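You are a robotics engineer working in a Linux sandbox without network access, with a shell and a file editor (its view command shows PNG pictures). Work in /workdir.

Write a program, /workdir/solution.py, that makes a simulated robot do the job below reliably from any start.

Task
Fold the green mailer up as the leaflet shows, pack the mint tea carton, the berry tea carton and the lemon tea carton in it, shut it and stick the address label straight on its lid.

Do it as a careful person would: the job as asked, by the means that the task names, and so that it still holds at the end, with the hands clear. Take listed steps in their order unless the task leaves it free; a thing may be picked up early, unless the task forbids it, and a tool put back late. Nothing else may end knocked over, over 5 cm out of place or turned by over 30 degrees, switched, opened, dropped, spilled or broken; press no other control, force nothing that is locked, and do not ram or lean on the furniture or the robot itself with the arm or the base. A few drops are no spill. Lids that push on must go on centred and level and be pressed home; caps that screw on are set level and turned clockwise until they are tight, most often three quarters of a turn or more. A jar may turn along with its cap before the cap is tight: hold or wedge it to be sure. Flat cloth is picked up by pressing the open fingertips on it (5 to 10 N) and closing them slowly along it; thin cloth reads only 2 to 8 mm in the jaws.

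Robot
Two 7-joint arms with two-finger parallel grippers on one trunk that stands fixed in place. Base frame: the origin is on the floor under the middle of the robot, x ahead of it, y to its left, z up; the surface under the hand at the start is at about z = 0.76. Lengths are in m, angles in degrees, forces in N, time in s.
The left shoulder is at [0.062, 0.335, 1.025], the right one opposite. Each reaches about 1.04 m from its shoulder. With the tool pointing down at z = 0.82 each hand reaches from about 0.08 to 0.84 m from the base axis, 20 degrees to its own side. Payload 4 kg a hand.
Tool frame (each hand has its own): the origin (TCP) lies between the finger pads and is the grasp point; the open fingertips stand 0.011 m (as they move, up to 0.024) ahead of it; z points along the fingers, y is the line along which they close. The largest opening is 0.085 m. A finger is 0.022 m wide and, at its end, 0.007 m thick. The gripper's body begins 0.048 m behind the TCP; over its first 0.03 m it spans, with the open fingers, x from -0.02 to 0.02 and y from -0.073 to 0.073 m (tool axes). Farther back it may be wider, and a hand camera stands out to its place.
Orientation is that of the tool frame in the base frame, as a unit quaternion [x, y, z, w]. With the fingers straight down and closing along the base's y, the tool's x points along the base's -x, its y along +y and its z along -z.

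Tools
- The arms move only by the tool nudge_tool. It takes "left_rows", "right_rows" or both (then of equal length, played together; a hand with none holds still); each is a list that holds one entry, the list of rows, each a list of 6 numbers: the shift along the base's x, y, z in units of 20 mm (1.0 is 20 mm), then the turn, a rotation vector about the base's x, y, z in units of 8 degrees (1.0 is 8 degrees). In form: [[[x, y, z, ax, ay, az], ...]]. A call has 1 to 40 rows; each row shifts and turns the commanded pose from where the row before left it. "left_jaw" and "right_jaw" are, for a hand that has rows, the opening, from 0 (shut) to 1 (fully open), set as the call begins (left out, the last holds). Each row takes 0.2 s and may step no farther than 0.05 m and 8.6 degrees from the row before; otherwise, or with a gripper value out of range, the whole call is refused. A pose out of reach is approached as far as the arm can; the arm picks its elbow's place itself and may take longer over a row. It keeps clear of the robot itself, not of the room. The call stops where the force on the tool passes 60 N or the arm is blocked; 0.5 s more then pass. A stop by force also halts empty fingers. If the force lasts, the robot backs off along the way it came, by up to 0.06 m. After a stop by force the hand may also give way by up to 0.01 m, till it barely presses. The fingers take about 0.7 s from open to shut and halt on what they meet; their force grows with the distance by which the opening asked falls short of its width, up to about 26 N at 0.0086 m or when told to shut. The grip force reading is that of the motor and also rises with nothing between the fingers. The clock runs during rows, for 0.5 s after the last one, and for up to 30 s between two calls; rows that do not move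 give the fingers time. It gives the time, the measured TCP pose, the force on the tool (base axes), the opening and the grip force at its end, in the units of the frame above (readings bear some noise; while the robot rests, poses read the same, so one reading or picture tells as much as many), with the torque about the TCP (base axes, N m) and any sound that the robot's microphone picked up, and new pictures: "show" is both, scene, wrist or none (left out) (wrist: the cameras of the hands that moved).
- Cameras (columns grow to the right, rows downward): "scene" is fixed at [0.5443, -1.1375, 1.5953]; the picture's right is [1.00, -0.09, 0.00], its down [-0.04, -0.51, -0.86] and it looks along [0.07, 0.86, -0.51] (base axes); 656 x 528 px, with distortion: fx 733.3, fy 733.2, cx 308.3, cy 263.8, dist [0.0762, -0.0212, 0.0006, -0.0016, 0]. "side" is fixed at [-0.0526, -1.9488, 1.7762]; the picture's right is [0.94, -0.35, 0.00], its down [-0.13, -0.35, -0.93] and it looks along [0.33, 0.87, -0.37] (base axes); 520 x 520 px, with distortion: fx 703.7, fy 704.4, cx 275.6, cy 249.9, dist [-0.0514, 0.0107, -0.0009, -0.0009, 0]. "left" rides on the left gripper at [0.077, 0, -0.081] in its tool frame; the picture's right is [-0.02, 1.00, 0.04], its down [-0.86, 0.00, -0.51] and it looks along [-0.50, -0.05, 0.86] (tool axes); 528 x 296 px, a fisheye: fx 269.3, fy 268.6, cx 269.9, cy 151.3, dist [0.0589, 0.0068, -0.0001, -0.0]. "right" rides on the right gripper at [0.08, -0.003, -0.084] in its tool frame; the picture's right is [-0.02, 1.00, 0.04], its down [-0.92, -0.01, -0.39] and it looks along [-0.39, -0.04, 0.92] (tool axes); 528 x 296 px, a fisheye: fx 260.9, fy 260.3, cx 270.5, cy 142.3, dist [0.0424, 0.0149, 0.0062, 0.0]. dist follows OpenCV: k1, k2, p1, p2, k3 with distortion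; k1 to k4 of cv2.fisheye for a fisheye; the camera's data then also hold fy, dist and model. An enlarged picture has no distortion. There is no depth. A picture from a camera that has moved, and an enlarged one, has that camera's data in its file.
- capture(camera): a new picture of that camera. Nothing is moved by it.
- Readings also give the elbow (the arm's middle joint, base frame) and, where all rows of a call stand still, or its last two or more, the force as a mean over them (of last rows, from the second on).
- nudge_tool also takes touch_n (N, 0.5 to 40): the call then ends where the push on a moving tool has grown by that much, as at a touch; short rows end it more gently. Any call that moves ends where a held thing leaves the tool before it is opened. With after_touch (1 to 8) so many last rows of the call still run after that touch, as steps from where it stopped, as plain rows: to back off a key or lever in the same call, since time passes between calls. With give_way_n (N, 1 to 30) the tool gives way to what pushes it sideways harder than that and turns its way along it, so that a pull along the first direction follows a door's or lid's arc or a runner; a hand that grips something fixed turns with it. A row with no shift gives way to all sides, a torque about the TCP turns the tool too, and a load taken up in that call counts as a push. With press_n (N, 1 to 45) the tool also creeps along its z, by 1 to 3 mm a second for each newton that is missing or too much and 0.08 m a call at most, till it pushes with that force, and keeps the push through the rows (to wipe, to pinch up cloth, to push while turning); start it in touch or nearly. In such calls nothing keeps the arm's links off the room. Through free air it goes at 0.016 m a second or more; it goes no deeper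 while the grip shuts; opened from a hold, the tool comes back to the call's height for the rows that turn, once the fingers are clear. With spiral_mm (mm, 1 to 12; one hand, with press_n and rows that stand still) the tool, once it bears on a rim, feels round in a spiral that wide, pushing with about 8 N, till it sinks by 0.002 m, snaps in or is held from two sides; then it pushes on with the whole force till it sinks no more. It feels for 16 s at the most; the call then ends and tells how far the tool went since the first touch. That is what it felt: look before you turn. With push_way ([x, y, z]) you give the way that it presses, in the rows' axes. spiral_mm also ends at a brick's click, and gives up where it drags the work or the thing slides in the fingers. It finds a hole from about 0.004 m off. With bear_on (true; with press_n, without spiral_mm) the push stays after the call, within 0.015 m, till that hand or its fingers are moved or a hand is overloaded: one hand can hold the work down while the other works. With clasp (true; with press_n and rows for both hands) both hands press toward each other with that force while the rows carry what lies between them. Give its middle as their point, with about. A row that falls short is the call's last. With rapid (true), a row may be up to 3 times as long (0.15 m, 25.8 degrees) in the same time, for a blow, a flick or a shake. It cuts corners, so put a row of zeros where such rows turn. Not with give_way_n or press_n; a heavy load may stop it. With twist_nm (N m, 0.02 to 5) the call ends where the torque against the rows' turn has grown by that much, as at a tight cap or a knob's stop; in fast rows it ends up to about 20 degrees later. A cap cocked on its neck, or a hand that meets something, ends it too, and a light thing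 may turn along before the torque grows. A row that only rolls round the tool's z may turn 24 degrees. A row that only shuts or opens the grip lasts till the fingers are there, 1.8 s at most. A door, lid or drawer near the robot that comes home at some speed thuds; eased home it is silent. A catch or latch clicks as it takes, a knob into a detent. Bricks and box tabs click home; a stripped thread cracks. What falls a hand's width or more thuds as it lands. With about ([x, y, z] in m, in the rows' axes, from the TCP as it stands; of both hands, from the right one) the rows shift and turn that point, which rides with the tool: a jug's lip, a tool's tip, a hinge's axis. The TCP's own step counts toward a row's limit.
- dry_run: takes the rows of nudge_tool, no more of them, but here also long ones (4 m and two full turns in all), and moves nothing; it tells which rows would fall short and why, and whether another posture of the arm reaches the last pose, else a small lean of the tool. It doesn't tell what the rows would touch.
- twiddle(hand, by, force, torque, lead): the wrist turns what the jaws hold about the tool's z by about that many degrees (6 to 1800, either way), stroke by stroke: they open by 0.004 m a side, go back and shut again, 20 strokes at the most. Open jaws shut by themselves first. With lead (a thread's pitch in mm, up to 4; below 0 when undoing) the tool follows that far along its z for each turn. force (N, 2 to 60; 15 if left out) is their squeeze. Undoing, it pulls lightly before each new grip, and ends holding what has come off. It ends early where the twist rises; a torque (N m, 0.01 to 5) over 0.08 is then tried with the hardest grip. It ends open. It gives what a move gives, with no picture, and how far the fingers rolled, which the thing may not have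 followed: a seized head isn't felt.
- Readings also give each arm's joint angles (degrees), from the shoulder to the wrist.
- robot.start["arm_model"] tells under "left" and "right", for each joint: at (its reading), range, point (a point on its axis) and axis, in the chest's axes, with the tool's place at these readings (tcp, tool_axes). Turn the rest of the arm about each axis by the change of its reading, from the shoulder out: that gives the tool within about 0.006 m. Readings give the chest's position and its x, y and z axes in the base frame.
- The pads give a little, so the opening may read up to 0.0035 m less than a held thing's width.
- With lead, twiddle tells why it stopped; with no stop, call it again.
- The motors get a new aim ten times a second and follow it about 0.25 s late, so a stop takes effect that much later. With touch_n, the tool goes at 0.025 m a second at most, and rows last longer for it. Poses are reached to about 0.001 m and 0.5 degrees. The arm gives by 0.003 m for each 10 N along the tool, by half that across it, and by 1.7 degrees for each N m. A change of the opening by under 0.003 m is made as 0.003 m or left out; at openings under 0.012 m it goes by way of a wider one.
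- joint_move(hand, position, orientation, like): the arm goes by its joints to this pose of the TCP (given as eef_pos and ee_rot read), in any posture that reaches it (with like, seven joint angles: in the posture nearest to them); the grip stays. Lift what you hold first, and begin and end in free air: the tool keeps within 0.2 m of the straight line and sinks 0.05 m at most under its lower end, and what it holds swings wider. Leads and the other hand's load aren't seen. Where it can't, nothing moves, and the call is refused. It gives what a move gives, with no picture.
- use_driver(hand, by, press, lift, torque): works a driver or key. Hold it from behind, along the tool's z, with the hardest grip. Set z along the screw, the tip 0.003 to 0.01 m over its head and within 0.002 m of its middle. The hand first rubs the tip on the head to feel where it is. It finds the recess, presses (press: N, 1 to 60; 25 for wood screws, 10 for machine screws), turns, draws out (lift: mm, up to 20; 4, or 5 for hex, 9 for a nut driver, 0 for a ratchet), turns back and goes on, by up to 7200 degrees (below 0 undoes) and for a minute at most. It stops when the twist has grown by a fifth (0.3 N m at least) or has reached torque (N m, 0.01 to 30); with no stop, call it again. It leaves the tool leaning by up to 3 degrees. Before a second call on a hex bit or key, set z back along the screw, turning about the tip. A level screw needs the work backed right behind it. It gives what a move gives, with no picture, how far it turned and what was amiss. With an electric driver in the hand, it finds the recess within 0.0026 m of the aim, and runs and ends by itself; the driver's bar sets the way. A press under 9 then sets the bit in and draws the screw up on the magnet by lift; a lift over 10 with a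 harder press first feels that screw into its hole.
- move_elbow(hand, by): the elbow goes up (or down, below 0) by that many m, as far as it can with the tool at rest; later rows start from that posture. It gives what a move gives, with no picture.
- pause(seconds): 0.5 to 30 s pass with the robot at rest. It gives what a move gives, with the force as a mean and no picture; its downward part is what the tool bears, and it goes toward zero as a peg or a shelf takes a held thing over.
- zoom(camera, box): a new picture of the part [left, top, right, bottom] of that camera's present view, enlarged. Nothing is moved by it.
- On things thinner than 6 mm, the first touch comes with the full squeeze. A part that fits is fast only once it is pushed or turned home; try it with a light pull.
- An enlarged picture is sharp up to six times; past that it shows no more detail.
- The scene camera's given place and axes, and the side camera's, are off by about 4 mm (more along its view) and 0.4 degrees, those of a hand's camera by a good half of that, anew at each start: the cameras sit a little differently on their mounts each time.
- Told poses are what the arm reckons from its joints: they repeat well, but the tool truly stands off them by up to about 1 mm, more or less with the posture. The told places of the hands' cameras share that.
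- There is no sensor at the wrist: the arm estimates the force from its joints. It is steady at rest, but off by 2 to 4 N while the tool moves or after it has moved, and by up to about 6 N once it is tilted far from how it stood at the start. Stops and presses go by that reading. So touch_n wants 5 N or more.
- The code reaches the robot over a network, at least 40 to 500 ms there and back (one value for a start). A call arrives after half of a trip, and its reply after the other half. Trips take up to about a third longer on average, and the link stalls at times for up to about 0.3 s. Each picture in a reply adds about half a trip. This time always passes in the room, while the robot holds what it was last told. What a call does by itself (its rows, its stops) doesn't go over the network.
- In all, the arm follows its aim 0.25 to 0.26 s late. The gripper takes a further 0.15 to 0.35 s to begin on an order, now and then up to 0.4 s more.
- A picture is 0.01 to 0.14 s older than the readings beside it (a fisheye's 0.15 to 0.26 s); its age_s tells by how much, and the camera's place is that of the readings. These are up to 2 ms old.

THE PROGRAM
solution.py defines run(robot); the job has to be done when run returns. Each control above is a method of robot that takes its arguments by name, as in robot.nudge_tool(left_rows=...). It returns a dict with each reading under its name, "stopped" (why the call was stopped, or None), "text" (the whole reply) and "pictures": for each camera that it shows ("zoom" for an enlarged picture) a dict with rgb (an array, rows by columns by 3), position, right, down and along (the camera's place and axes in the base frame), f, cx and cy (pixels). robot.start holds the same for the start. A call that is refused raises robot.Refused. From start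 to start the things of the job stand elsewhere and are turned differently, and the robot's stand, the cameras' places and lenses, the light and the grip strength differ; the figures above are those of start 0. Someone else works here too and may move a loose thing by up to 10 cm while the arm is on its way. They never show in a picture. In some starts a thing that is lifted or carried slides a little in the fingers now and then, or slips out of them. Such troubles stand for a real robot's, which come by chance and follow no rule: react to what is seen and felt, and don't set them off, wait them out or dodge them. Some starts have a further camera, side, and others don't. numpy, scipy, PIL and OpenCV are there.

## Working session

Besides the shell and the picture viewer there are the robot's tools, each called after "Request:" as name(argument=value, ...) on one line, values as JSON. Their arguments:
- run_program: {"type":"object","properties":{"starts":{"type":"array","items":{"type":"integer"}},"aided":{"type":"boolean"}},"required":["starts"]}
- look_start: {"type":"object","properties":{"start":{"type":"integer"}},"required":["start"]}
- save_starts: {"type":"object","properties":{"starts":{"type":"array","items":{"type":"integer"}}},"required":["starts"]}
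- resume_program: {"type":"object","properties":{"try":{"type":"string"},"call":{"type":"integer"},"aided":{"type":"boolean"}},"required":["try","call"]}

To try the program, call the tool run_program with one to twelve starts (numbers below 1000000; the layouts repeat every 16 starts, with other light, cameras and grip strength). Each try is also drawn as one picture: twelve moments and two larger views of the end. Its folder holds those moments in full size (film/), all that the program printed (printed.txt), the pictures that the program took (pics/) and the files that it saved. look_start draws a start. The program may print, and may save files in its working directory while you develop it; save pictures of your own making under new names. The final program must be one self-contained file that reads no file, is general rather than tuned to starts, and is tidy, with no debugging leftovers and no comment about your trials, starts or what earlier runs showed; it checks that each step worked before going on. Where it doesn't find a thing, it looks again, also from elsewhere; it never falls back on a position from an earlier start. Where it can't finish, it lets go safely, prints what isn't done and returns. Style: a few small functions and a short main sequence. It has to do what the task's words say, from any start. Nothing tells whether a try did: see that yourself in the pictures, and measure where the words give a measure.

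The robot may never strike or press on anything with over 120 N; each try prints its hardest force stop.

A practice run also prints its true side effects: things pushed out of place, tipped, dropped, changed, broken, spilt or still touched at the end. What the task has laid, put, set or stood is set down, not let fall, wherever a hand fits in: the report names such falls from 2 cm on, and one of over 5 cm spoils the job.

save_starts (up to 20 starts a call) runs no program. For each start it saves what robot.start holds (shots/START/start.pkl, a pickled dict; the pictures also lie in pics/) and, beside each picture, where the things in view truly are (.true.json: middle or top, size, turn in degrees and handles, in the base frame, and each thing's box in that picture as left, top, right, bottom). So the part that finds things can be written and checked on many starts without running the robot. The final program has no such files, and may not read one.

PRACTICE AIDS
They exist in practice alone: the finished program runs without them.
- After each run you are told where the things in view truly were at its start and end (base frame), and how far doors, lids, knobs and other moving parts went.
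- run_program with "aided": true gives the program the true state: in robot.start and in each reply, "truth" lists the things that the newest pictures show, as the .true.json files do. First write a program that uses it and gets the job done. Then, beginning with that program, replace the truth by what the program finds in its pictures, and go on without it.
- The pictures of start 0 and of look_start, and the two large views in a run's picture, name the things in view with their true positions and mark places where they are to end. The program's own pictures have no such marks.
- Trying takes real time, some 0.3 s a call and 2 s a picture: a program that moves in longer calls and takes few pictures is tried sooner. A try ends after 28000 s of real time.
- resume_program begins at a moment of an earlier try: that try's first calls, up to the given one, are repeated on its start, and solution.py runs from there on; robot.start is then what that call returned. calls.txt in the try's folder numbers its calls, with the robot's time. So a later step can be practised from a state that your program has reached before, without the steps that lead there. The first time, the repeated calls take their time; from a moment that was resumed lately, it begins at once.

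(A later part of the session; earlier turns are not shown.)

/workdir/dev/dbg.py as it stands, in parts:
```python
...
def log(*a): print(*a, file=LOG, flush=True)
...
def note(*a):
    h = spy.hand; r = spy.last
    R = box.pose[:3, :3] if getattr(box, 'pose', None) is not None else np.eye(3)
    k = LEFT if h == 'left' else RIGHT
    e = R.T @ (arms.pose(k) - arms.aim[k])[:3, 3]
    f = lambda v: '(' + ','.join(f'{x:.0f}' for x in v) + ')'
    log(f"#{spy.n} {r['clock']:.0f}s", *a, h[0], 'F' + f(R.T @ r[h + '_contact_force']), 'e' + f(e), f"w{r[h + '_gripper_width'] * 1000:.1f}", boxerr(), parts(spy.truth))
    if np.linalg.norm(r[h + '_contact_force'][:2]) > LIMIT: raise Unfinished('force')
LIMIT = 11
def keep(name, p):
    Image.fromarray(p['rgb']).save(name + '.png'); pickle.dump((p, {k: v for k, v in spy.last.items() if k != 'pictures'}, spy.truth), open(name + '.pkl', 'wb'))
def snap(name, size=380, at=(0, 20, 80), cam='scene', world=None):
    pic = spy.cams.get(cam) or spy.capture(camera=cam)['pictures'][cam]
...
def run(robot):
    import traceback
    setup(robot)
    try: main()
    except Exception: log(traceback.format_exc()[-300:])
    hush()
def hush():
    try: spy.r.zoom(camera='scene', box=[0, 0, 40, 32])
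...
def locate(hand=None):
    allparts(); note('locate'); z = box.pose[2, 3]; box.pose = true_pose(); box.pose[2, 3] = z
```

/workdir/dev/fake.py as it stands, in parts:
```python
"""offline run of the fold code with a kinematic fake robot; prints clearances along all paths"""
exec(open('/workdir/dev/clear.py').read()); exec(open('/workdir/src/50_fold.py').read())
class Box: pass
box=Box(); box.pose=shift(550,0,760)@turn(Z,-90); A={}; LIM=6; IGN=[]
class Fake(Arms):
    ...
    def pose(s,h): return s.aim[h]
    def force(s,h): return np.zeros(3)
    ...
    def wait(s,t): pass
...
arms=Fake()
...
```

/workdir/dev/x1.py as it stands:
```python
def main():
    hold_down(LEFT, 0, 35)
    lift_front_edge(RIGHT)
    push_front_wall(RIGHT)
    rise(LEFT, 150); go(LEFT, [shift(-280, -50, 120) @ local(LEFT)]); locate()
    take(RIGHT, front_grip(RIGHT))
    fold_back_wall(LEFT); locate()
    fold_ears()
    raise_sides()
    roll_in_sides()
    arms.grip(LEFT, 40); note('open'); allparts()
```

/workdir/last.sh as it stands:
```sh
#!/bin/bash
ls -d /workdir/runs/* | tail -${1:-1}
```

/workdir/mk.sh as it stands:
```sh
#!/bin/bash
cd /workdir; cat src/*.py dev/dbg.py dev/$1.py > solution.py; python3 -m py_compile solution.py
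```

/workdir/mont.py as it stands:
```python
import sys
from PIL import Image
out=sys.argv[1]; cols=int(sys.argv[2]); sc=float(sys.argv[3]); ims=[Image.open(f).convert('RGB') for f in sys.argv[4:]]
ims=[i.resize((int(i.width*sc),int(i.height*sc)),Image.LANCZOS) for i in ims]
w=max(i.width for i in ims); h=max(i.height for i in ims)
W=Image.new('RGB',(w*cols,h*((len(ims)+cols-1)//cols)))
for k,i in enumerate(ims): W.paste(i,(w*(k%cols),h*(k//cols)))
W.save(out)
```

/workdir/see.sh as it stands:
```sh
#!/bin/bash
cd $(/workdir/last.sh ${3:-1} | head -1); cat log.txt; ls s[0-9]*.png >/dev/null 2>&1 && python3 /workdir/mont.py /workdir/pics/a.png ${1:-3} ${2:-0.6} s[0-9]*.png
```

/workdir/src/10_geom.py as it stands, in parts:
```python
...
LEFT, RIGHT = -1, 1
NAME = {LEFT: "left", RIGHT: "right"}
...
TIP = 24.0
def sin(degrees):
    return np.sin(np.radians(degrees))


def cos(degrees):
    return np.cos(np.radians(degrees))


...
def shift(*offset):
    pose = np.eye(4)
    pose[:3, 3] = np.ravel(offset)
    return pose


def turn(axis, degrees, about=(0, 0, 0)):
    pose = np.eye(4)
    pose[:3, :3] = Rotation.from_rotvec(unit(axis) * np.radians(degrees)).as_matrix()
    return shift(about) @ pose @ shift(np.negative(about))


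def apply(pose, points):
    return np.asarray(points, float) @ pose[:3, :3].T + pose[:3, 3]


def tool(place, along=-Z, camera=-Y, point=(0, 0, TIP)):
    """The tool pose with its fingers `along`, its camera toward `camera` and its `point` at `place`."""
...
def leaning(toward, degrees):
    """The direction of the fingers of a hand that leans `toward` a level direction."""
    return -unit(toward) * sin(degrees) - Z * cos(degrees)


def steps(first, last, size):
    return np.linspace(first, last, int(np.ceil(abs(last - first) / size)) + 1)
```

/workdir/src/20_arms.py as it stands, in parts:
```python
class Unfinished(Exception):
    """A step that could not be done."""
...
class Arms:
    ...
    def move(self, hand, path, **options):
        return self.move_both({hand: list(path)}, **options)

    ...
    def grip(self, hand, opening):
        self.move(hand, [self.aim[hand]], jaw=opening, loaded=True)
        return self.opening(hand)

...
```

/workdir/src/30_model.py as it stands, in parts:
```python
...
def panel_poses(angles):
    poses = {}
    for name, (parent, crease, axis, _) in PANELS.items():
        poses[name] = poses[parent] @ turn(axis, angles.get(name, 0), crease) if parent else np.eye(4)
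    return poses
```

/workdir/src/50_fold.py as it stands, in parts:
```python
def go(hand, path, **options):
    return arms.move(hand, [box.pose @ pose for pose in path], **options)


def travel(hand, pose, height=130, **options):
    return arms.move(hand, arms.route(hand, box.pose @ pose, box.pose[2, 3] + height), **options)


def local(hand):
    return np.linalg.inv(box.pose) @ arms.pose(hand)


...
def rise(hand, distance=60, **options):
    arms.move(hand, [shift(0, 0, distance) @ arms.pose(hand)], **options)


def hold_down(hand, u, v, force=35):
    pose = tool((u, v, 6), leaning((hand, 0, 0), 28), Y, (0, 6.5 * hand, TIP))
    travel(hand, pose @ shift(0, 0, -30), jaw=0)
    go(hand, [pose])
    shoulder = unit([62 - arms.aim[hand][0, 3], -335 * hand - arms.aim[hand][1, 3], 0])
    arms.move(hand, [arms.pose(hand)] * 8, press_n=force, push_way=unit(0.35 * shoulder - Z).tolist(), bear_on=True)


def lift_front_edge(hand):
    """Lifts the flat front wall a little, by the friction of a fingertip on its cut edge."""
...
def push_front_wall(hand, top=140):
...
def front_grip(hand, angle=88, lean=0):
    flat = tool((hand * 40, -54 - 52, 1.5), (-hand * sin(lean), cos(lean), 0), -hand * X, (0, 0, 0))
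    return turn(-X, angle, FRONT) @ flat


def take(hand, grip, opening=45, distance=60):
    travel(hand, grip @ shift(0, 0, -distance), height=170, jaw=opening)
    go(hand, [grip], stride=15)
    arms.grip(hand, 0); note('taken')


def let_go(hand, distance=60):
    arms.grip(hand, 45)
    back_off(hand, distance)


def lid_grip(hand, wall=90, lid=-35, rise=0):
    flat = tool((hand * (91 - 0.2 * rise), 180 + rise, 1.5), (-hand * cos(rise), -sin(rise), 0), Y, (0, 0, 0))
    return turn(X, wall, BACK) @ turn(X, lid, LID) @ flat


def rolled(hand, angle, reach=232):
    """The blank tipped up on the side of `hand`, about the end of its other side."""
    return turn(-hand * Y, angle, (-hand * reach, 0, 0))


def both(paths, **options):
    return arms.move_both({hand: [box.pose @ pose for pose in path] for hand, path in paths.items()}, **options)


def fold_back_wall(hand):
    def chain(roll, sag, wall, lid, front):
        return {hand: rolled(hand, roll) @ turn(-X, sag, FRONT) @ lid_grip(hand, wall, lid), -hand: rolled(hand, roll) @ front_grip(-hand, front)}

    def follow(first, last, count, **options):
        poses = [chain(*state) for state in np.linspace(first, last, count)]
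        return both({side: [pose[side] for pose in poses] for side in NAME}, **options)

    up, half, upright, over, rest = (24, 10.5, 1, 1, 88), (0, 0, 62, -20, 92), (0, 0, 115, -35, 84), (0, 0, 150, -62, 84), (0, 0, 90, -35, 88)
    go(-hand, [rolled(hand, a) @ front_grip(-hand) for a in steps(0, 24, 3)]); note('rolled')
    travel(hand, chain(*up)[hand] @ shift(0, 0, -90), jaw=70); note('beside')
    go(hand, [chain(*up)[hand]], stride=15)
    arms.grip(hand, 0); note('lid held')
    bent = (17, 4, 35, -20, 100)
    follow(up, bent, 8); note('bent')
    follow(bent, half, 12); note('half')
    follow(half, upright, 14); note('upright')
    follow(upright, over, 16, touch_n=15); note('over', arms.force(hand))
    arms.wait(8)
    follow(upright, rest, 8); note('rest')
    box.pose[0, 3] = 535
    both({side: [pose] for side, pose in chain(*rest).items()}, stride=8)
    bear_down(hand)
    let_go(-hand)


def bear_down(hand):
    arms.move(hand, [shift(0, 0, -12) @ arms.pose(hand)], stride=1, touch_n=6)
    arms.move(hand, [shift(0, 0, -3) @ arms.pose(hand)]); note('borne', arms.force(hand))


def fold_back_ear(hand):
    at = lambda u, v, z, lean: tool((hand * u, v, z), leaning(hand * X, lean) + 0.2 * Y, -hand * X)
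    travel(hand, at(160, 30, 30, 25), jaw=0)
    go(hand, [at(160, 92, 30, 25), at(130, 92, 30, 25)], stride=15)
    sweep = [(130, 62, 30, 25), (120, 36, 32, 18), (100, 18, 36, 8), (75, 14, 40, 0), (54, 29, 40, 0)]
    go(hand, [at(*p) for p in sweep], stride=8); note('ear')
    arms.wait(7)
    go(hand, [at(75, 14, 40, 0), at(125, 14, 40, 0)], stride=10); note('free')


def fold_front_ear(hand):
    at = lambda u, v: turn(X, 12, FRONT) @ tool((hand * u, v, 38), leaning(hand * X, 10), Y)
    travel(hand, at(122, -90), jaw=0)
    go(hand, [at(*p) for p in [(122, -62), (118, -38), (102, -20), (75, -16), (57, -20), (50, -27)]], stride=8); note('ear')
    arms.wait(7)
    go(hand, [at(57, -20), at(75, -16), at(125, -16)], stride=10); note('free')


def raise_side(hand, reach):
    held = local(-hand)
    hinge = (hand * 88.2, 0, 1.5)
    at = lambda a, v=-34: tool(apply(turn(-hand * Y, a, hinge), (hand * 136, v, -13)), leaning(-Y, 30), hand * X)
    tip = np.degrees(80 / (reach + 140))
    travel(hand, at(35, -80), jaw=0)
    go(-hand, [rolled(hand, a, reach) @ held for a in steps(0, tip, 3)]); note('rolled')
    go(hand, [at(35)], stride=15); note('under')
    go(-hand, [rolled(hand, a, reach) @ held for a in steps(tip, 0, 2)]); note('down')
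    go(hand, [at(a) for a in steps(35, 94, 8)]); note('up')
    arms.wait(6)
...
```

```bash
cd /workdir && python3 - <<'E'
s=open('src/50_fold.py').read()
i=s.index("    follow(upright, rest, 8); note('rest')")
s=s[:i]+'''    follow(upright, rest, 8); note('rest')
    box.pose = shift(520, 0, box.pose[2, 3]) @ turn(Z, -90)
    both({side: [pose] for side, pose in chain(*rest).items()}, stride=8)
    let_go(hand, 90); note('alone')


def bear_down(hand, depth=5):
    arms.move(hand, [shift(0, 0, -12) @ arms.pose(hand)], stride=1, touch_n=6)
    arms.move(hand, [shift(0, 0, -depth) @ arms.pose(hand)]); note('borne', arms.force(hand))


def ear_grip(hand, wall, rise, angle):
    way, lean = (-1, -10) if wall == "front" else (1, 33)
    flat = tool((hand * 124, way * 96, 1.5), (-hand * sin(lean), -way * cos(lean), 0), -way * hand * X)
    return panel_poses({wall: rise, (wall + " ear", hand): angle})[wall + " ear", hand] @ flat


def fold_ear(hand, wall, rise):
    take(hand, ear_grip(hand, wall, rise, 0), 40)
    go(hand, [ear_grip(hand, wall, 86, a) for a in steps(0, 90, 8)]); note('90')
    go(hand, [ear_grip(hand, wall, 86, a) for a in steps(90, 153, 8)]); note('ear')
    arms.wait(6)
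    go(hand, [ear_grip(hand, wall, 88, a) for a in steps(150, 90, 8)])
    let_go(hand, opening=30); note('free')


def swap(hand):
    """Hands the front wall over to `hand`."""
    take(hand, front_grip(hand, lean=38))
    let_go(-hand)


def fold_ears():
    for hand in NAME:
        fold_ear(hand, "front", 88)
        fold_ear(hand, "back", 72)
        if hand == LEFT:
            swap(LEFT)


def raise_sides(hand):
    for side in NAME:
        path = [rolled(-side, a, 88.2) @ front_grip(hand) for a in steps(0, 50, 5)]
        go(hand, path); note('tipped')
        arms.wait(6)
        go(hand, path[::-1]); note('level')


def roll_in(hand):
    def at(u, z, lean, opening):
        return tool((hand * u, 0, z), leaning(hand * X, lean) + 0.15 * Y, Y, (0, -hand * (opening / 2 + 3), TIP))
    travel(hand, at(245, 40, 45, 0), height=160, jaw=0)
    for p in [(195, 45, 45), (170, 75, 35), (150, 95, 25), (110, 108, 25), (72, 112, 20)]:
        go(hand, [at(*p, 0)], stride=10); note(p)
    arms.grip(hand, 50); note('open')
    for p in [(46, 95, 20), (46, 75, 20), (46, 55, 12), (48, 35, 3)]:
        go(hand, [at(*p, 50)], stride=6); note(p)
        if p[1] == 55: snap('hem')
    go(hand, [at(84.8 - 28, 25, 0, 50)], stride=5); note('centred')
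    arms.grip(hand, 0); note('pinched'); snap('pinched')
'''
s=s.replace('''def let_go(hand, distance=60):
    arms.grip(hand, 45)''','''def let_go(hand, distance=60, opening=45):
    arms.grip(hand, opening)''')
s=s.replace('''    arms.grip(hand, 0); note('taken')
''','''    width = arms.grip(hand, 0); note('taken')
    if not 1.5 < width < 5:
        raise Unfinished("the fingers missed the card")
''')
s=s.replace("flat = tool((hand * 40, -54 - 52, 1.5)","flat = tool((hand * 50, -54 - 52, 1.5)")
open('src/50_fold.py','w').write(s)
E
grep -n "front_grip" src/50_fold.py dev/x1.py; cat runs/021*/calls.txt | head -40
```

```text
src/50_fold.py:59:def front_grip(hand, angle=88, lean=0):
src/50_fold.py:93:        return {hand: rolled(hand, roll) @ turn(-X, sag, FRONT) @ lid_grip(hand, wall, lid), -hand: rolled(hand, roll) @ front_grip(-hand, front)}
src/50_fold.py:100:    go(-hand, [rolled(hand, a) @ front_grip(-hand) for a in steps(0, 24, 3)]); note('rolled')
src/50_fold.py:138:    take(hand, front_grip(hand, lean=38))
src/50_fold.py:152:        path = [rolled(-side, a, 88.2) @ front_grip(hand) for a in steps(0, 50, 5)]
dev/x1.py:6:    take(RIGHT, front_grip(RIGHT))
1 7.3 s nudge_tool
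2 8.4 s nudge_tool
3 10.9 s nudge_tool
4 16.9 s nudge_tool
5 19.8 s nudge_tool
6 21.0 s nudge_tool
7 24.2 s nudge_tool
8 33.1 s nudge_tool
9 35.1 s nudge_tool
10 36.5 s nudge_tool
11 45.5 s nudge_tool
12 49.2 s nudge_tool
13 58.1 s pause
14 61.0 s nudge_tool
15 62.9 s nudge_tool
16 66.1 s nudge_tool
17 66.5 s capture
18 67.0 s capture
19 67.5 s capture
20 70.7 s nudge_tool
21 72.6 s nudge_tool
22 74.5 s nudge_tool
23 77.1 s nudge_tool
24 81.2 s nudge_tool
25 83.3 s nudge_tool
26 85.4 s nudge_tool
27 87.8 s nudge_tool
28 91.1 s nudge_tool
29 94.8 s nudge_tool
30 99.0 s nudge_tool
31 108.0 s pause
32 110.6 s nudge_tool
33 112.3 s nudge_tool
34 114.5 s nudge_tool
35 115.6 s nudge_tool
36 117.6 s nudge_tool
37 119.0 s nudge_tool
38 119.4 s capture
39 120.0 s capture
40 120.5 s capture
```

```bash
cd /workdir && python3 - <<'E'
s=open('src/50_fold.py').read()
s=s.replace("def front_grip(hand, angle=88, lean=0):","def front_grip(hand, angle=88, lean=38):")
s=s.replace("front_grip(hand, lean=38))","front_grip(hand))")
s=s.replace("(0, 0, 115, -35, 84), (0, 0, 150, -62, 84), (0, 0, 90, -35, 88)","(0, 0, 115, -35, 80), (0, 0, 150, -62, 72), (0, 0, 85, -35, 88)")
i=s.index("def raise_sides"); j=s.index("def roll_in")
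s=s[:i]+'''def raise_side(hand):
    """Tips the box away from `hand`, so that the table bends up the side wall there."""
    path = [rolled(hand, a, 88.2) @ front_grip(hand) for a in steps(0, 50, 5)]
    go(hand, path); note('tipped')
    arms.wait(6)
    go(hand, path[::-1]); note('level')


'''+s[j:]
open('src/50_fold.py','w').write(s)
d=open('dev/dbg.py').read()
d=d.replace('''raise Unfinished('force')
''','''raise Unfinished('force')
    m = spy.truth.get('green mailer')
    if m and a and a[0] not in FREE and np.linalg.norm(apply(np.linalg.inv(box.pose), np.multiply(m['centre'], 1000))) > 10: raise Unfinished('box off')
FREE = ['rolled', 'beside', 'lid held', 'bent', 'half', 'tipped', 'locate']
''')
d=d.replace("    except Exception: log(traceback.format_exc()[-300:])\n","    except Exception:\n        log(traceback.format_exc()[-300:]); snap('fail')\n")
open('dev/dbg.py','w').write(d)
E
cat > dev/x1.py <<'E'
def main():
    hold_down(LEFT, 0, 35)
    lift_front_edge(RIGHT)
    push_front_wall(RIGHT)
    rise(LEFT, 150); go(LEFT, [shift(-280, -50, 120) @ local(LEFT)]); locate()
    take(RIGHT, front_grip(RIGHT))
    fold_back_wall(LEFT)
    fold_ears()
    raise_side(LEFT)
    swap(RIGHT)
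    raise_side(RIGHT); snap('sides')
E
cat > /tmp/t.py <<'E'
exec(open('/workdir/dev/fake.py').read())
box.pose[0,3]=520
Fake.grip=lambda s,h,o:(s.w.__setitem__(h,max(o,3)),3)[1]
A.update({'front':88,'back':72,'lid':-28})
arms.aim[LEFT]=box.pose@lid_grip(LEFT,85)@shift(0,0,-90); arms.aim[RIGHT]=box.pose@front_grip(RIGHT)
def after(name,f):
    g=globals()[name]
    def w(hand,*a): g(hand,*a); A.update(f(hand,*a))
    globals()[name]=w
after('fold_ear',lambda h,w,r:{(w+' ear',h):90}); after('raise_side',lambda h:{('outer',-h):30})
fold_ears(); raise_side(LEFT); swap(RIGHT); raise_side(RIGHT)
E
python3 /tmp/t.py | cut -c1-260
```

```text
l fold_ear:129 w:8 {'L front ear': '-19(pad)[-124.  -57.   43.]'}
l fold_ear:130 w:8 {'front': '-20(finger)[-50. -39.  45.]', 'OTHER': '-3(camera)[-50. -39.  45.]'}
l fold_ear:132 w:8 {'front': '-5(finger)[-51. -36.  44.]'}
l fold_ear:129 w:8 {'L back ear': '-12(pad)[-124.   64.   42.]', 'L front ear': '5(pad)[-90.  18.  46.]'}
l fold_ear:130 w:8 {'L front ear': '5(pad)[-79.  18.  46.]', 'OTHER': '-14(body)[-64.  24.  46.]'}
l fold_ear:132 w:8 {'OTHER': '-14(body)[-51.  36.  44.]', 'L front ear': '3(pad)[-80.  17.  45.]'}
l take:66 swap:138 {'L front ear': '-1(link)[-35. -55.  35.]'}
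r fold_ear:129 w:8 {'R front ear': '-19(pad)[124. -57.  43.]'}
r fold_ear:130 w:8 {'front': '-20(finger)[ 50. -39.  45.]', 'OTHER': '-3(camera)[ 50. -39.  45.]'}
r fold_ear:132 w:8 {'front': '-5(finger)[ 51. -36.  44.]'}
r fold_ear:129 w:8 {'R back ear': '-12(pad)[124.  64.  42.]', 'R front ear': '5(pad)[90. 18. 46.]'}
r fold_ear:130 w:8 {'R front ear': '5(pad)[79. 18. 46.]', 'OTHER': '-14(body)[53. 35. 45.]'}
r fold_ear:132 w:8 {'OTHER': '-14(body)[54. 32. 44.]', 'R front ear': '3(pad)[80. 17. 45.]'}
l raise_side:153 w:8 {'front': '-34(pad)[-35. -55.  35.]', 'L front ear': '-2(link)[-35. -55.  35.]', 'OTHER': '-15(link)[ 20. -55. 109.]'}
l raise_side:155 w:8 {'OTHER': '-15(finger)[ 31. -55. 114.]', 'front': '-34(pad)[-35. -55.  35.]', 'L front ear': '-2(link)[-35. -55.  35.]'}
r take:66 swap:138 {'R front ear': '-1(link)[ 35. -55.  35.]'}
l back_off:16 let_go:74 {'L front ear': '1(link)[-41. -55.  42.]'}
r raise_side:153 w:8 {'front': '-34(pad)[ 35. -55.  35.]', 'R front ear': '-2(link)[ 35. -55.  35.]', 'OTHER': '-15(camera)[-25. -55. 112.]'}
r raise_side:155 w:8 {'OTHER': '-15(camera)[-35. -55. 117.]', 'front': '-34(pad)[ 35. -55.  35.]', 'R front ear': '-2(link)[ 35. -55.  35.]'}
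```

```bash
cd /workdir && python3 - <<'E'
s=open('src/50_fold.py').read()
s=s.replace("flat = tool((hand * 50, -54 - 52, 1.5)","flat = tool((hand * 42, -54 - 55, 1.5)")
s=s.replace("def front_grip(hand, angle=88, lean=38):","def front_grip(hand, angle=88, lean=40):")
s=s.replace("ear_grip(hand, wall, 86, a)","ear_grip(hand, wall, rise, a)").replace("ear_grip(hand, wall, 88, a)","ear_grip(hand, wall, rise, a)")
s=s.replace('''(-1, -10) if wall == "front" else (1, 33)''','''(-1, -15) if wall == "front" else (1, 32)''')
s=s.replace('''    let_go(-hand)


def fold_ears''','''    let_go(-hand)
    park(-hand)


def park(hand):
    travel(hand, tool((hand * 290, -60, 190), leaning(hand * X, 15), Y), height=190)


def fold_ears''')
open('src/50_fold.py','w').write(s)
E
python3 /tmp/t.py | cut -c1-200 | grep -E "OTHER|reach|link|table"
```

```text
l fold_ear:130 w:8 {'front': '-21(finger)[-50. -38.  44.]', 'OTHER': '1(camera)[-50. -38.  44.]'}
l take:66 fold_ear:128 {'L wing': '6(link)[-129.   70.   50.]'}
l fold_ear:130 w:8 {'OTHER': '-4(smallbox)[-64.  35.  52.]', 'back': '2(finger)[-50.  50.  47.]', 'lid': '3(knuckle)[-50.  50.  47.]'}
l fold_ear:132 w:8 {'back': '4(finger)[-51.  48.  48.]', 'lid': '6(knuckle)[-51.  48.  48.]', 'OTHER': '-5(smallbox)[-65.  35.  52.]'}
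r fold_ear:130 w:8 {'front': '-21(finger)[ 50. -38.  44.]', 'OTHER': '1(camera)[ 50. -38.  44.]'}
r fold_ear:132 w:8 {'front': '-13(finger)[ 51. -36.  44.]', 'OTHER': '6(camera)[ 51. -36.  44.]'}
r take:66 fold_ear:128 {'R wing': '6(link)[129.  70.  50.]'}
r fold_ear:130 w:8 {'OTHER': '-5(smallbox)[64. 35. 52.]', 'back': '2(finger)[50. 50. 47.]', 'lid': '3(knuckle)[50. 50. 47.]'}
r fold_ear:132 w:8 {'back': '4(finger)[51. 48. 48.]', 'lid': '6(knuckle)[51. 48. 48.]', 'OTHER': '-5(smallbox)[61. 37. 51.]'}
l raise_side:158 w:8 {'front': '-33(pad)[-27. -55.  38.]', 'L front ear': '5(link)[-27. -55.  38.]', 'OTHER': '-15(camera)[ 11. -55.  94.]'}
l raise_side:160 w:8 {'OTHER': '-15(palm)[ 44. -55. 112.]', 'front': '-33(pad)[-27. -55.  38.]', 'L front ear': '5(link)[-27. -55.  38.]'}
r raise_side:158 w:8 {'front': '-33(pad)[ 27. -55.  38.]', 'R front ear': '5(link)[ 27. -55.  38.]'}
r raise_side:160 w:8 {'front': '-33(pad)[ 27. -55.  38.]', 'R front ear': '5(link)[ 27. -55.  38.]'}
```

```bash
cd /workdir && python3 - <<'E'
s=open('src/50_fold.py').read()
s=s.replace("flat = tool((hand * 124, way * 96, 1.5)","flat = tool((hand * (125.5 - way * 1.5), way * 96, 1.5)")
s=s.replace('''            swap(LEFT)
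''','''            swap(LEFT)
    park(RIGHT)
''')
open('src/50_fold.py','w').write(s)
E
python3 /tmp/t.py | cut -c1-200 | grep -E "OTHER|reach|table|finger"; ./mk.sh x1
```

```text
l fold_ear:130 w:8 {'front': '-16(finger)[-47. -36.  44.]', 'OTHER': '1(camera)[-47. -36.  44.]'}
l fold_ear:132 w:8 {'front': '-1(finger)[-48. -34.  44.]'}
l fold_ear:130 w:8 {'OTHER': '-4(smallbox)[-64.  35.  52.]', 'back': '2(finger)[-50.  50.  47.]', 'lid': '3(knuckle)[-50.  50.  47.]'}
l fold_ear:132 w:8 {'back': '4(finger)[-51.  48.  48.]', 'lid': '6(knuckle)[-51.  48.  48.]', 'OTHER': '-5(smallbox)[-65.  35.  52.]'}
r fold_ear:130 w:8 {'front': '-16(finger)[ 47. -36.  44.]', 'OTHER': '0(camera)[ 47. -36.  44.]'}
r fold_ear:132 w:8 {'front': '-1(finger)[ 48. -34.  44.]', 'OTHER': '6(camera)[ 48. -34.  44.]'}
r fold_ear:130 w:8 {'OTHER': '-5(smallbox)[64. 35. 52.]', 'back': '2(finger)[50. 50. 47.]', 'lid': '3(knuckle)[50. 50. 47.]'}
r fold_ear:132 w:8 {'back': '4(finger)[51. 48. 48.]', 'lid': '6(knuckle)[51. 48. 48.]', 'OTHER': '-5(smallbox)[61. 37. 51.]'}
```

Request:
run_program(starts=[4], aided=true)

```text
start 4: the program ran to its end; ended at 292 s after 95 calls; force stops 0; side effects: parcel front is still touched; picture: runs/022_start4/film.png
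truly, at the start (base frame, m): green mailer middle [0.508, -0.015, 0.769], turned -87.0 degrees; mint tea carton middle [0.686, 0.309, 0.784], turned -83.0 degrees; green mailer inside top [0.512, -0.014, 0.77], turned -87.0 degrees; berry tea carton middle [0.533, 0.317, 0.784], turned 121.0 degrees; lemon tea carton middle [0.619, 0.327, 0.784], turned 86.0 degrees; address label middle [0.482, -0.356, 0.843], turned -75.0 degrees; green mailer right front ear middle [0.427, -0.127, 0.769], turned to -0.0 degrees (shut 90.0, open 0.0); green mailer right outer wall middle [0.514, -0.137, 0.769], turned to -0.0 degrees (shut 90.0, open 0.0); green mailer right wall top middle [0.516, -0.174, 0.769], turned to 0.0 degrees (shut 90.0, open 0.0); green mailer left inner wall middle [0.499, 0.182, 0.769], turned to 0.0 degrees (shut 90.0, open 0.0); green mailer front wall middle [0.421, -0.019, 0.769], turned to 0.0 degrees (shut 90.0, open 0.0); green mailer right inner wall middle [0.517, -0.211, 0.769], turned to 0.0 degrees (shut 90.0, open 0.0); green mailer left wall top middle [0.501, 0.145, 0.769], turned to 0.0 degrees (shut 90.0, open 0.0); tea carton board middle [0.606, 0.322, 0.771], turned 88.0 degrees; green mailer right back ear middle [0.6, -0.119, 0.769], turned to 0.0 degrees (shut 90.0, open 0.0); green mailer left outer wall middle [0.503, 0.108, 0.769], turned to -0.0 degrees (shut 90.0, open 0.0)
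truly, at the end (base frame, m): green mailer middle [0.52, -0.002, 0.769], turned -90.0 degrees; mint tea carton middle [0.686, 0.309, 0.784], turned -83.0 degrees; green mailer inside top [0.524, -0.002, 0.77], turned -90.0 degrees; berry tea carton middle [0.533, 0.317, 0.784], turned 121.0 degrees; lemon tea carton middle [0.619, 0.327, 0.784], turned 86.0 degrees; address label middle [0.482, -0.356, 0.843], turned -75.0 degrees; green mailer front wall middle [0.465, -0.001, 0.802], turned to 87.8 degrees (shut 90.0, open 0.0); green mailer right front ear middle [0.489, -0.087, 0.802], turned to 88.4 degrees (shut 90.0, open 0.0); green mailer right outer wall middle [0.52, -0.121, 0.783], turned to 24.5 degrees (shut 90.0, open 0.0); green mailer right back ear middle [0.564, -0.087, 0.808], turned to 89.8 degrees (shut 90.0, open 0.0); green mailer right wall top middle [0.52, -0.155, 0.798], turned to 1.0 degrees (shut 90.0, open 0.0); green mailer left front ear middle [0.489, 0.084, 0.802], turned to 88.6 degrees (shut 90.0, open 0.0); green mailer back wall middle [0.587, -0.002, 0.8], turned to 68.2 degrees (shut 90.0, open 0.0); green mailer right inner wall middle [0.52, -0.188, 0.815], turned to 1.0 degrees (shut 90.0, open 0.0); green mailer left back ear middle [0.564, 0.084, 0.808], turned to 89.3 degrees (shut 90.0, open 0.0); green mailer left outer wall middle [0.52, 0.118, 0.783], turned to 24.6 degrees (shut 90.0, open 0.0)
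truly, parts that move: green mailer right front ear turns from 90 (shut) to 0 (open) degrees: -0 at the start, -13.9 to 150.7 on the way, 88.4 at the end; green mailer right outer wall turns from 90 (shut) to 0 (open) degrees: -0 at the start, -0 to 49.6 on the way, 24.5 at the end; green mailer right wall top turns from 90 (shut) to 0 (open) degrees: 0 at the start, 0 to 4.8 on the way, 1 at the end; green mailer left inner wall turns from 90 (shut) to 0 (open) degrees: 0 at the start, 0 to 0 on the way, -0 at the end; green mailer front wall turns from 90 (shut) to 0 (open) degrees: 0 at the start, 0 to 141.7 on the way, 87.8 at the end; green mailer right inner wall turns from 90 (shut) to 0 (open) degrees: 0 at the start, 0 to 4 on the way, 1 at the end; green mailer left wall top turns from 90 (shut) to 0 (open) degrees: 0 at the start, 0 to 0 on the way, -0 at the end; green mailer right back ear turns from 90 (shut) to 0 (open) degrees: 0 at the start, -0.9 to 153.3 on the way, 89.8 at the end
```

```bash
cd /workdir && ./see.sh | tail -n +9
```

```text
#19 66s locate l F(0,-1,-1) e(-0,-0,-1) w0.0 box(-4,-2,2,0,t0) F=84
#22 75s taken r F(-3,2,-2) e(0,0,0) w2.9 box(0,0,2,0,t0) F=88
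#23 78s rolled r F(-7,4,-3) e(0,0,0) w2.9 box(17,0,87,0,t26) F=78 Ri=4 Ro=2 Rt=4
#24 82s beside l F(0,-2,-2) e(-1,-1,0) w70.5 box(17,-1,88,0,t26) F=78 Ri=4 Ro=2 Rt=4
#26 86s lid held l F(-1,-1,-3) e(0,0,-0) w2.9 box(16,-1,87,0,t26) F=78 lid=2 Ro=2 Rt=5
#27 89s bent r F(-3,-3,-3) e(-1,-3,-0) w3.2 box(11,-6,77,1,t19) B=2 F=109
#28 92s half r F(1,-8,0) e(1,-3,0) w3.2 box(-0,-6,5,1,t4) B=47 F=97 lid=-8
#29 96s upright r F(2,-5,3) e(-1,3,0) w2.9 box(0,4,2,-1,t0) B=121 F=79 lid=-40
#30 100s over [ 0.9  1.3 -0.1] r F(-2,-0,1) e(0,0,0) w3.2 box(-1,1,2,0,t0) B=138 F=72 Lbe=-6 lid=-49
#32 112s rest r F(-3,-1,4) e(-1,1,1) w2.9 box(-1,1,2,0,t0) B=89 F=88 lid=-40
   ! 35 nudge_tool ['the left wrist leant on something, up to 24 N']
#35 116s alone l F(2,-1,-4) e(-1,-0,1) w44.9 box(0,2,2,0,t0) B=73 F=88
   ! 36 nudge_tool ['the left wrist leant on something, up to 6 N']
#38 126s taken l F(1,-0,-0) e(0,-0,-0) w3.2 box(-1,1,2,0,t0) B=72 F=88
#39 130s 90 l F(1,-2,-0) e(1,-0,1) w3.2 box(-1,1,2,0,t0) B=72 F=88 Lfe=90
#40 132s ear l F(2,3,2) e(-0,1,1) w3.2 box(-1,0,2,0,t0) B=71 F=88 Lfe=151
#44 145s free l F(-0,-0,-0) e(-1,-2,-1) w30.0 box(0,1,2,0,t0) B=71 F=88 Lfe=89
#47 153s taken l F(-0,0,-1) e(-1,-0,-1) w3.2 box(0,1,2,0,t0) B=73 F=88 Lfe=89
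#48 157s 90 l F(-0,0,-1) e(1,-0,1) w3.2 box(0,1,2,0,t1) B=70 F=88 Lbe=90 Lfe=89 lid=-26
#49 159s ear l F(1,-1,0) e(0,-1,-1) w3.2 box(-2,0,2,1,t0) B=71 F=88 Lbe=153 Lfe=89 lid=-26
#53 172s free l F(0,-2,-2) e(-1,-1,0) w30.0 box(1,1,2,0,t0) B=70 F=88 Lbe=90 Lfe=89
#56 181s taken l F(1,0,-1) e(-0,0,0) w3.2 box(0,0,2,0,t0) B=70 F=88 Lbe=90 Lfe=89
#62 197s taken r F(-0,1,-1) e(1,0,-0) w3.2 box(-0,-1,2,0,t0) B=68 F=88 Lbe=90 Lfe=89
#63 200s 90 r F(1,-0,0) e(-0,0,-0) w2.9 box(0,0,2,0,t0) B=68 F=88 Lbe=90 Lfe=89 Rfe=90
#64 203s ear r F(-2,3,-3) e(0,2,0) w3.2 box(-0,-1,2,1,t0) B=68 F=88 Lbe=90 Lfe=89 Rfe=151
#68 215s free r F(-1,1,-1) e(0,0,-0) w30.0 box(0,0,2,0,t0) B=68 F=88 Lbe=90 Lfe=89 Rfe=89
#71 224s taken r F(-4,2,-2) e(-0,-0,0) w2.9 box(0,0,2,0,t0) F=88 Lbe=90 Lfe=89 Rfe=89
#72 227s 90 r F(-1,1,2) e(1,1,1) w3.2 box(-0,-1,2,0,t0) B=71 F=88 Lbe=90 Lfe=89 Rbe=90 Rfe=89
#73 230s ear r F(1,-0,2) e(0,-0,1) w2.9 box(-0,-1,2,0,t0) B=71 F=88 Lbe=90 Lfe=89 lid=-25 Rbe=153 Rfe=89
#77 243s free r F(-2,0,1) e(-1,-1,-3) w30.0 box(0,0,2,0,t0) B=71 F=88 Lbe=90 Lfe=89 lid=-25 Rbe=90 Rfe=89
#79 250s tipped l F(-2,-0,5) e(0,1,1) w2.9 box(32,1,69,1,t50) B=70 F=88 Lbe=90 Lfe=89 Rbe=90 Rfe=88 Ro=50
#81 259s level l F(5,-1,9) e(2,-1,1) w2.9 box(3,-2,2,0,t0) B=69 F=88 Lbe=90 Lfe=89 Rbe=90 Rfe=88 Ro=25
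#84 267s taken r F(-3,2,-3) e(1,-0,-0) w2.9 box(2,0,2,0,t0) B=69 F=88 Lbe=90 Lfe=89 Rbe=90 Rfe=88 Ro=25
#88 279s tipped r F(-1,-1,2) e(-0,1,0) w2.9 box(-33,0,69,1,t50) B=69 F=88 Lbe=89 Lfe=89 Lo=50 Rbe=90 Rfe=88 Ro=25
#90 289s level r F(-5,2,2) e(-0,-0,1) w2.9 box(1,0,2,0,t0) B=68 F=88 Lbe=89 Lfe=89 Lo=25 Rbe=90 Rfe=88 Ro=25
      all: B=68 F=88 Lbe=89 Lfe=89 Lo=25 Rbe=90 Rfe=88 Ro=24
```

View /workdir/runs/022_start4/film.png

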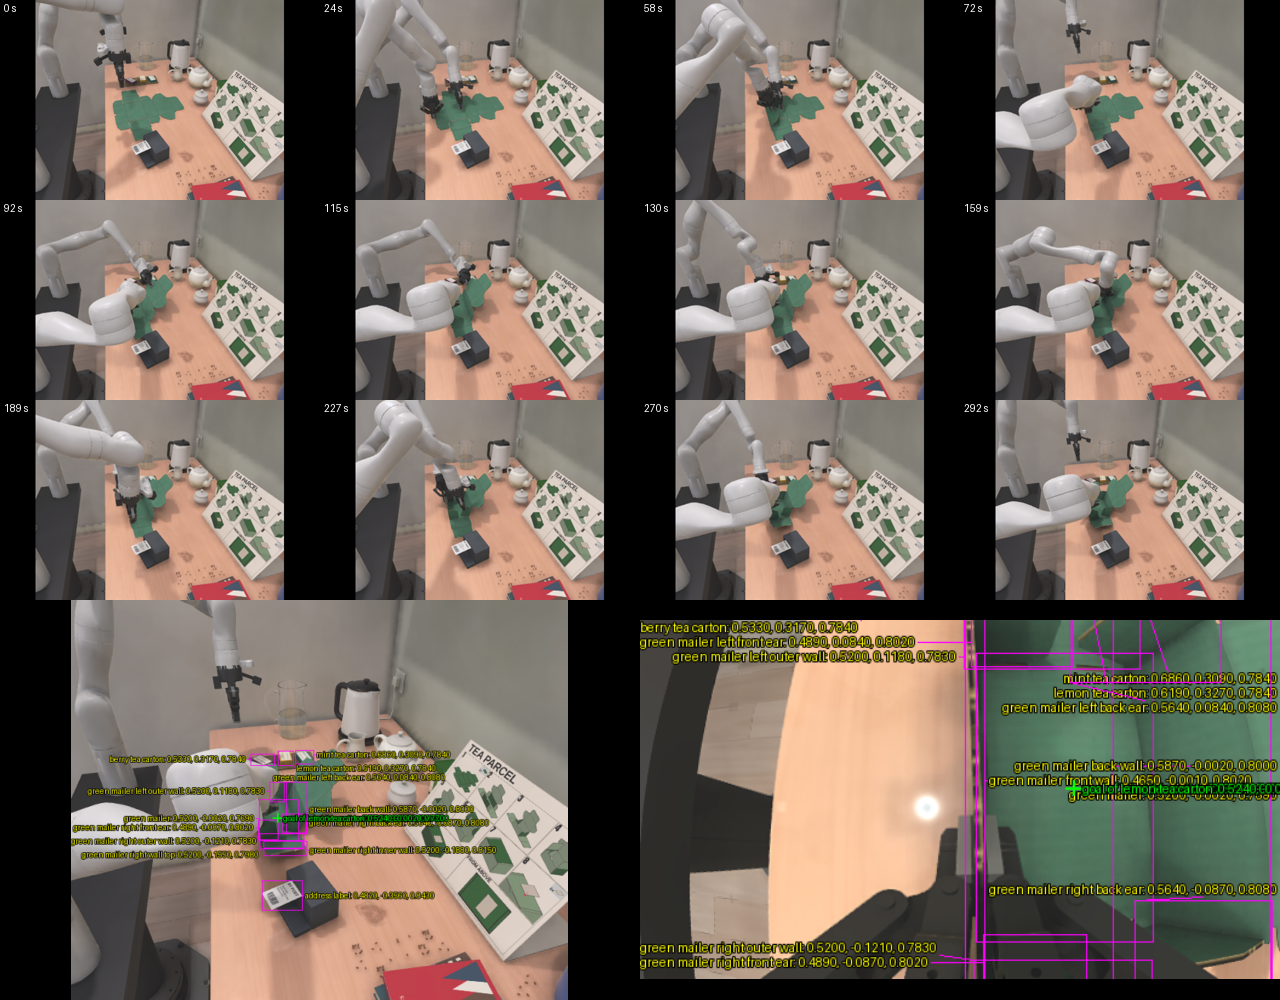

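```bash
cd /workdir
ls runs/022_start4/film; cat runs/022_start4/printed.txt | head
```

```text
00_0s.png
01_24s.png
02_58s.png
03_72s.png
04_92s.png
05_115s.png
06_130s.png
07_159s.png
08_189s.png
09_227s.png
10_270s.png
11_292s.png
```

```bash
cd /workdir && python3 - <<'E'
s=open('src/50_fold.py').read()
i=s.index("def raise_side")
s=s[:i]+'''def side_finger(hand, u, z, lean, opening=0):
    """The pose with the tip of the inner finger at `u`, `z`, midway along the side wall."""
    return tool((hand * u, 0, z), leaning(hand * X, lean) + 0.15 * Y, Y, (0, -hand * (opening / 2 + 3), TIP))


def raise_side(hand):
    tipping = [rolled(hand, a, 88.2) @ front_grip(-hand) for a in steps(0, 21, 4)]
    travel(hand, side_finger(hand, 250, 95, 45), height=150, jaw=0)
    go(-hand, tipping); note('tipped')
    go(hand, [side_finger(hand, *p) for p in [(225, 85, 45), (185, 70, 45)]], stride=10); note('tipped')
    go(-hand, tipping[::-1]); note('level')
    go(hand, [side_finger(hand, *p) for p in [(140, 70, 45), (96, 60, 45)]], stride=8); note('up')
    go(hand, [side_finger(hand, *p) for p in [(215, 85, 45)]], stride=12); note('free')


def raise_sides():
    raise_side(RIGHT)
    swap(RIGHT)
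    raise_side(LEFT)


def square_up(hand):
    take(hand, lid_grip(hand, 70, -26), 70, 50)
    go(hand, [lid_grip(hand, *s) for s in np.linspace((70, -26), (89, -35), 6)]); note('square')
    bear_down(hand)
    let_go(-hand); note('alone')


def leave_lid(hand):
    arms.grip(hand, 70)
    here = arms.pose(hand)
    arms.move(hand, [here @ shift(0, 0, -40), here @ shift(110, 0, -40)])


def roll_in(hand):
    at = lambda *p: side_finger(hand, *p)
    travel(hand, at(215, 85, 45, 0), height=170, jaw=0)
    for p in [(150, 95, 40), (110, 108, 30), (72, 112, 20)]:
        go(hand, [at(*p, 0)], stride=10); note(p)
    arms.grip(hand, 50); note('open')
    for p in [(46, 95, 20), (46, 75, 20), (46, 55, 12), (48, 35, 3)]:
        go(hand, [at(*p, 50)], stride=6); note(p)
        if p[1] == 55: snap('hem')
    go(hand, [at(84.8 - 28, 25, 0, 50)], stride=5); note('centred')
    arms.grip(hand, 0); note('pinched'); snap('pinched')
'''
s=s.replace("    let_go(hand, 90); note('alone')","    leave_lid(hand); note('alone')")
s=s.replace("            swap(LEFT)\n    park(RIGHT)\n","            swap(LEFT)\n")
open('src/50_fold.py','w').write(s)
E
cat > dev/x2.py <<'E'
N0 = 77
def main():
    z = box.pose[2, 3]; box.pose = shift(520, 0, z) @ turn(Z, -90); note('start')
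    raise_sides()
    square_up(LEFT)
    roll_in(RIGHT)
E
cat > /tmp/t.py <<'E'
exec(open('/workdir/dev/fake.py').read())
box.pose[0,3]=520
Fake.grip=lambda s,h,o:(s.w.__setitem__(h,max(o,3)),3)[1]
A.update({'front':88,'back':70,'lid':-26}); A.update({(w+' ear',h):90 for w in('front','back') for h in NAME})
arms.aim[LEFT]=box.pose@front_grip(LEFT); arms.aim[RIGHT]=box.pose@ear_grip(RIGHT,'back',72,90)@shift(0,0,-60)
def after(name,f):
    g=globals()[name]
    def w(hand,*a): g(hand,*a); A.update(f(hand,*a))
    globals()[name]=w
after('raise_side',lambda h:{('outer',h):48}); after('square_up',lambda h:{'back':89,'lid':-35})
raise_sides(); square_up(LEFT); roll_in(RIGHT)
E
python3 /tmp/t.py | cut -c1-250
```

```text
l raise_side:163 w:8 {'front': '-33(pad)[-27. -55.  38.]', 'L front ear': '-5(link)[-38. -55.  52.]'}
r raise_side:164 w:8 {'feeder': '1(knuckle)[187.   0.  68.]'}
l raise_side:165 w:8 {'front': '-33(pad)[-29. -55.  42.]', 'L front ear': '-5(link)[-38. -55.  52.]'}
r raise_side:166 w:8 {'feeder': '2(knuckle)[176.   0.  68.]'}
r raise_side:167 w:8 {'feeder': '6(knuckle)[131.   0.  65.]'}
r travel:8 take:65 {'feeder': '-1(finger)[217.  -0.  95.]'}
r raise_side:163 w:8 {'front': '-33(pad)[ 27. -55.  38.]', 'R front ear': '-5(link)[ 38. -55.  52.]', 'R inner': '-13(smallbox)[ 32. -55.  45.]'}
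r raise_side:165 w:8 {'front': '-33(pad)[ 29. -55.  42.]', 'R front ear': '-5(link)[ 38. -55.  52.]', 'R inner': '-13(body)[ 44. -55.  58.]'}
l travel:8 take:65 {'L wing': '3(pad)[-117.  119.  159.]'}
l take:66 square_up:177 {'L wing': '3(palm)[-67. 119. 106.]'}
l square_up:178 w:8 {'lid': '-11(pad)[-67. 119. 106.]', 'L wing': '-29(knuckle)[-67. 113. 109.]', 'L inner': '5(smallbox)[-67.  89. 116.]'}
l bear_down:117 square_up:179 {'L wing': '-26(knuckle)[-67.  89. 110.]', 'lid': '3(finger)[-67.  89. 104.]', 'L inner': '5(palm)[-67.  89. 104.]'}
l bear_down:118 square_up:179 {'lid': '-4(finger)[-67.  89.  99.]', 'L wing': '-25(knuckle)[-67.  89.  99.]', 'L inner': '4(knuckle)[-67.  89.  99.]'}
r travel:8 roll_in:191 {'feeder': '6(finger)[217.   0.  83.]'}
r roll_in:193 {'R inner': '-25(pad)[163.   0.  91.]'}
r roll_in:196 {'R outer': '5(finger)[76.  0. 34.]'}
r roll_in:198 {'R outer': '-34(pad)[85.  0. 25.]', 'R inner': '6(knuckle)[85.  0. 25.]'}
```

```bash
cd /workdir && sed -i 's/(225, 85, 45), (185, 70, 45)/(225, 90, 42), (185, 78, 42)/; s/(140, 70, 45), (96, 60, 45)/(140, 72, 42), (96, 60, 42)/' src/50_fold.py && ./mk.sh x2
```

```text
(no output)
```

Request:
resume_program(try="022_start4", call=77, aided=true)

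```text
start 4: the program ran to its end; ended at 291 s after 23 calls; force stops 0; side effects: parcel front is still touched; parcel left inner is still touched; picture: runs/023_start4/film.png
truly, at the start (base frame, m): green mailer middle [0.508, -0.015, 0.769], turned -87.0 degrees; mint tea carton middle [0.686, 0.309, 0.784], turned -83.0 degrees; green mailer inside top [0.512, -0.014, 0.77], turned -87.0 degrees; berry tea carton middle [0.533, 0.317, 0.784], turned 121.0 degrees; lemon tea carton middle [0.619, 0.327, 0.784], turned 86.0 degrees; address label middle [0.482, -0.356, 0.843], turned -75.0 degrees; green mailer right front ear middle [0.427, -0.127, 0.769], turned to -0.0 degrees (shut 90.0, open 0.0); green mailer right outer wall middle [0.514, -0.137, 0.769], turned to -0.0 degrees (shut 90.0, open 0.0); green mailer right wall top middle [0.516, -0.174, 0.769], turned to 0.0 degrees (shut 90.0, open 0.0); green mailer left inner wall middle [0.499, 0.182, 0.769], turned to 0.0 degrees (shut 90.0, open 0.0); green mailer front wall middle [0.421, -0.019, 0.769], turned to 0.0 degrees (shut 90.0, open 0.0); green mailer right inner wall middle [0.517, -0.211, 0.769], turned to 0.0 degrees (shut 90.0, open 0.0); green mailer left wall top middle [0.501, 0.145, 0.769], turned to 0.0 degrees (shut 90.0, open 0.0); tea carton board middle [0.606, 0.322, 0.771], turned 88.0 degrees; green mailer right back ear middle [0.6, -0.119, 0.769], turned to 0.0 degrees (shut 90.0, open 0.0); green mailer left outer wall middle [0.503, 0.108, 0.769], turned to -0.0 degrees (shut 90.0, open 0.0)
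truly, at the end (base frame, m): green mailer middle [0.522, -0.013, 0.769], turned -91.0 degrees; mint tea carton middle [0.686, 0.309, 0.784], turned -83.0 degrees; green mailer inside top [0.526, -0.013, 0.77], turned -91.0 degrees; berry tea carton middle [0.533, 0.317, 0.784], turned 121.0 degrees; lemon tea carton middle [0.619, 0.327, 0.784], turned 86.0 degrees; address label middle [0.482, -0.356, 0.843], turned -75.0 degrees; green mailer left inner wall middle [0.524, 0.094, 0.861], turned to -114.6 degrees (shut 90.0, open 0.0); green mailer front wall middle [0.467, -0.012, 0.802], turned to 88.3 degrees (shut 90.0, open 0.0); green mailer left wall top middle [0.524, 0.071, 0.838], turned to 62.2 degrees (shut 90.0, open 0.0); green mailer right front ear middle [0.488, -0.098, 0.802], turned to 88.7 degrees (shut 90.0, open 0.0); green mailer left outer wall middle [0.524, 0.074, 0.803], turned to 91.4 degrees (shut 90.0, open 0.0); green mailer left back ear middle [0.567, 0.067, 0.808], turned to 98.1 degrees (shut 90.0, open 0.0); green mailer left front ear middle [0.487, 0.058, 0.802], turned to 129.2 degrees (shut 90.0, open 0.0); green mailer right outer wall middle [0.519, -0.128, 0.79], turned to 39.2 degrees (shut 90.0, open 0.0); green mailer right back ear middle [0.563, -0.099, 0.808], turned to 90.1 degrees (shut 90.0, open 0.0); green mailer right wall top middle [0.518, -0.157, 0.814], turned to 1.2 degrees (shut 90.0, open 0.0)
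truly, parts that move: green mailer right front ear turns from 90 (shut) to 0 (open) degrees: -0 at the start, -13.9 to 150.7 on the way, 88.7 at the end; green mailer right outer wall turns from 90 (shut) to 0 (open) degrees: -0 at the start, -0 to 87.3 on the way, 39.2 at the end; green mailer right wall top turns from 90 (shut) to 0 (open) degrees: 0 at the start, 0 to 7.9 on the way, 1.2 at the end; green mailer left inner wall turns from 90 (shut) to 0 (open) degrees: 0 at the start, -114.6 to 6.8 on the way, -114.6 at the end; green mailer front wall turns from 90 (shut) to 0 (open) degrees: 0 at the start, 0 to 141.7 on the way, 88.3 at the end; green mailer right inner wall turns from 90 (shut) to 0 (open) degrees: 0 at the start, 0 to 7.1 on the way, 1.3 at the end; green mailer left wall top turns from 90 (shut) to 0 (open) degrees: 0 at the start, 0 to 62.2 on the way, 62.2 at the end; green mailer right back ear turns from 90 (shut) to 0 (open) degrees: 0 at the start, -0.9 to 153.3 on the way, 90.1 at the end
```

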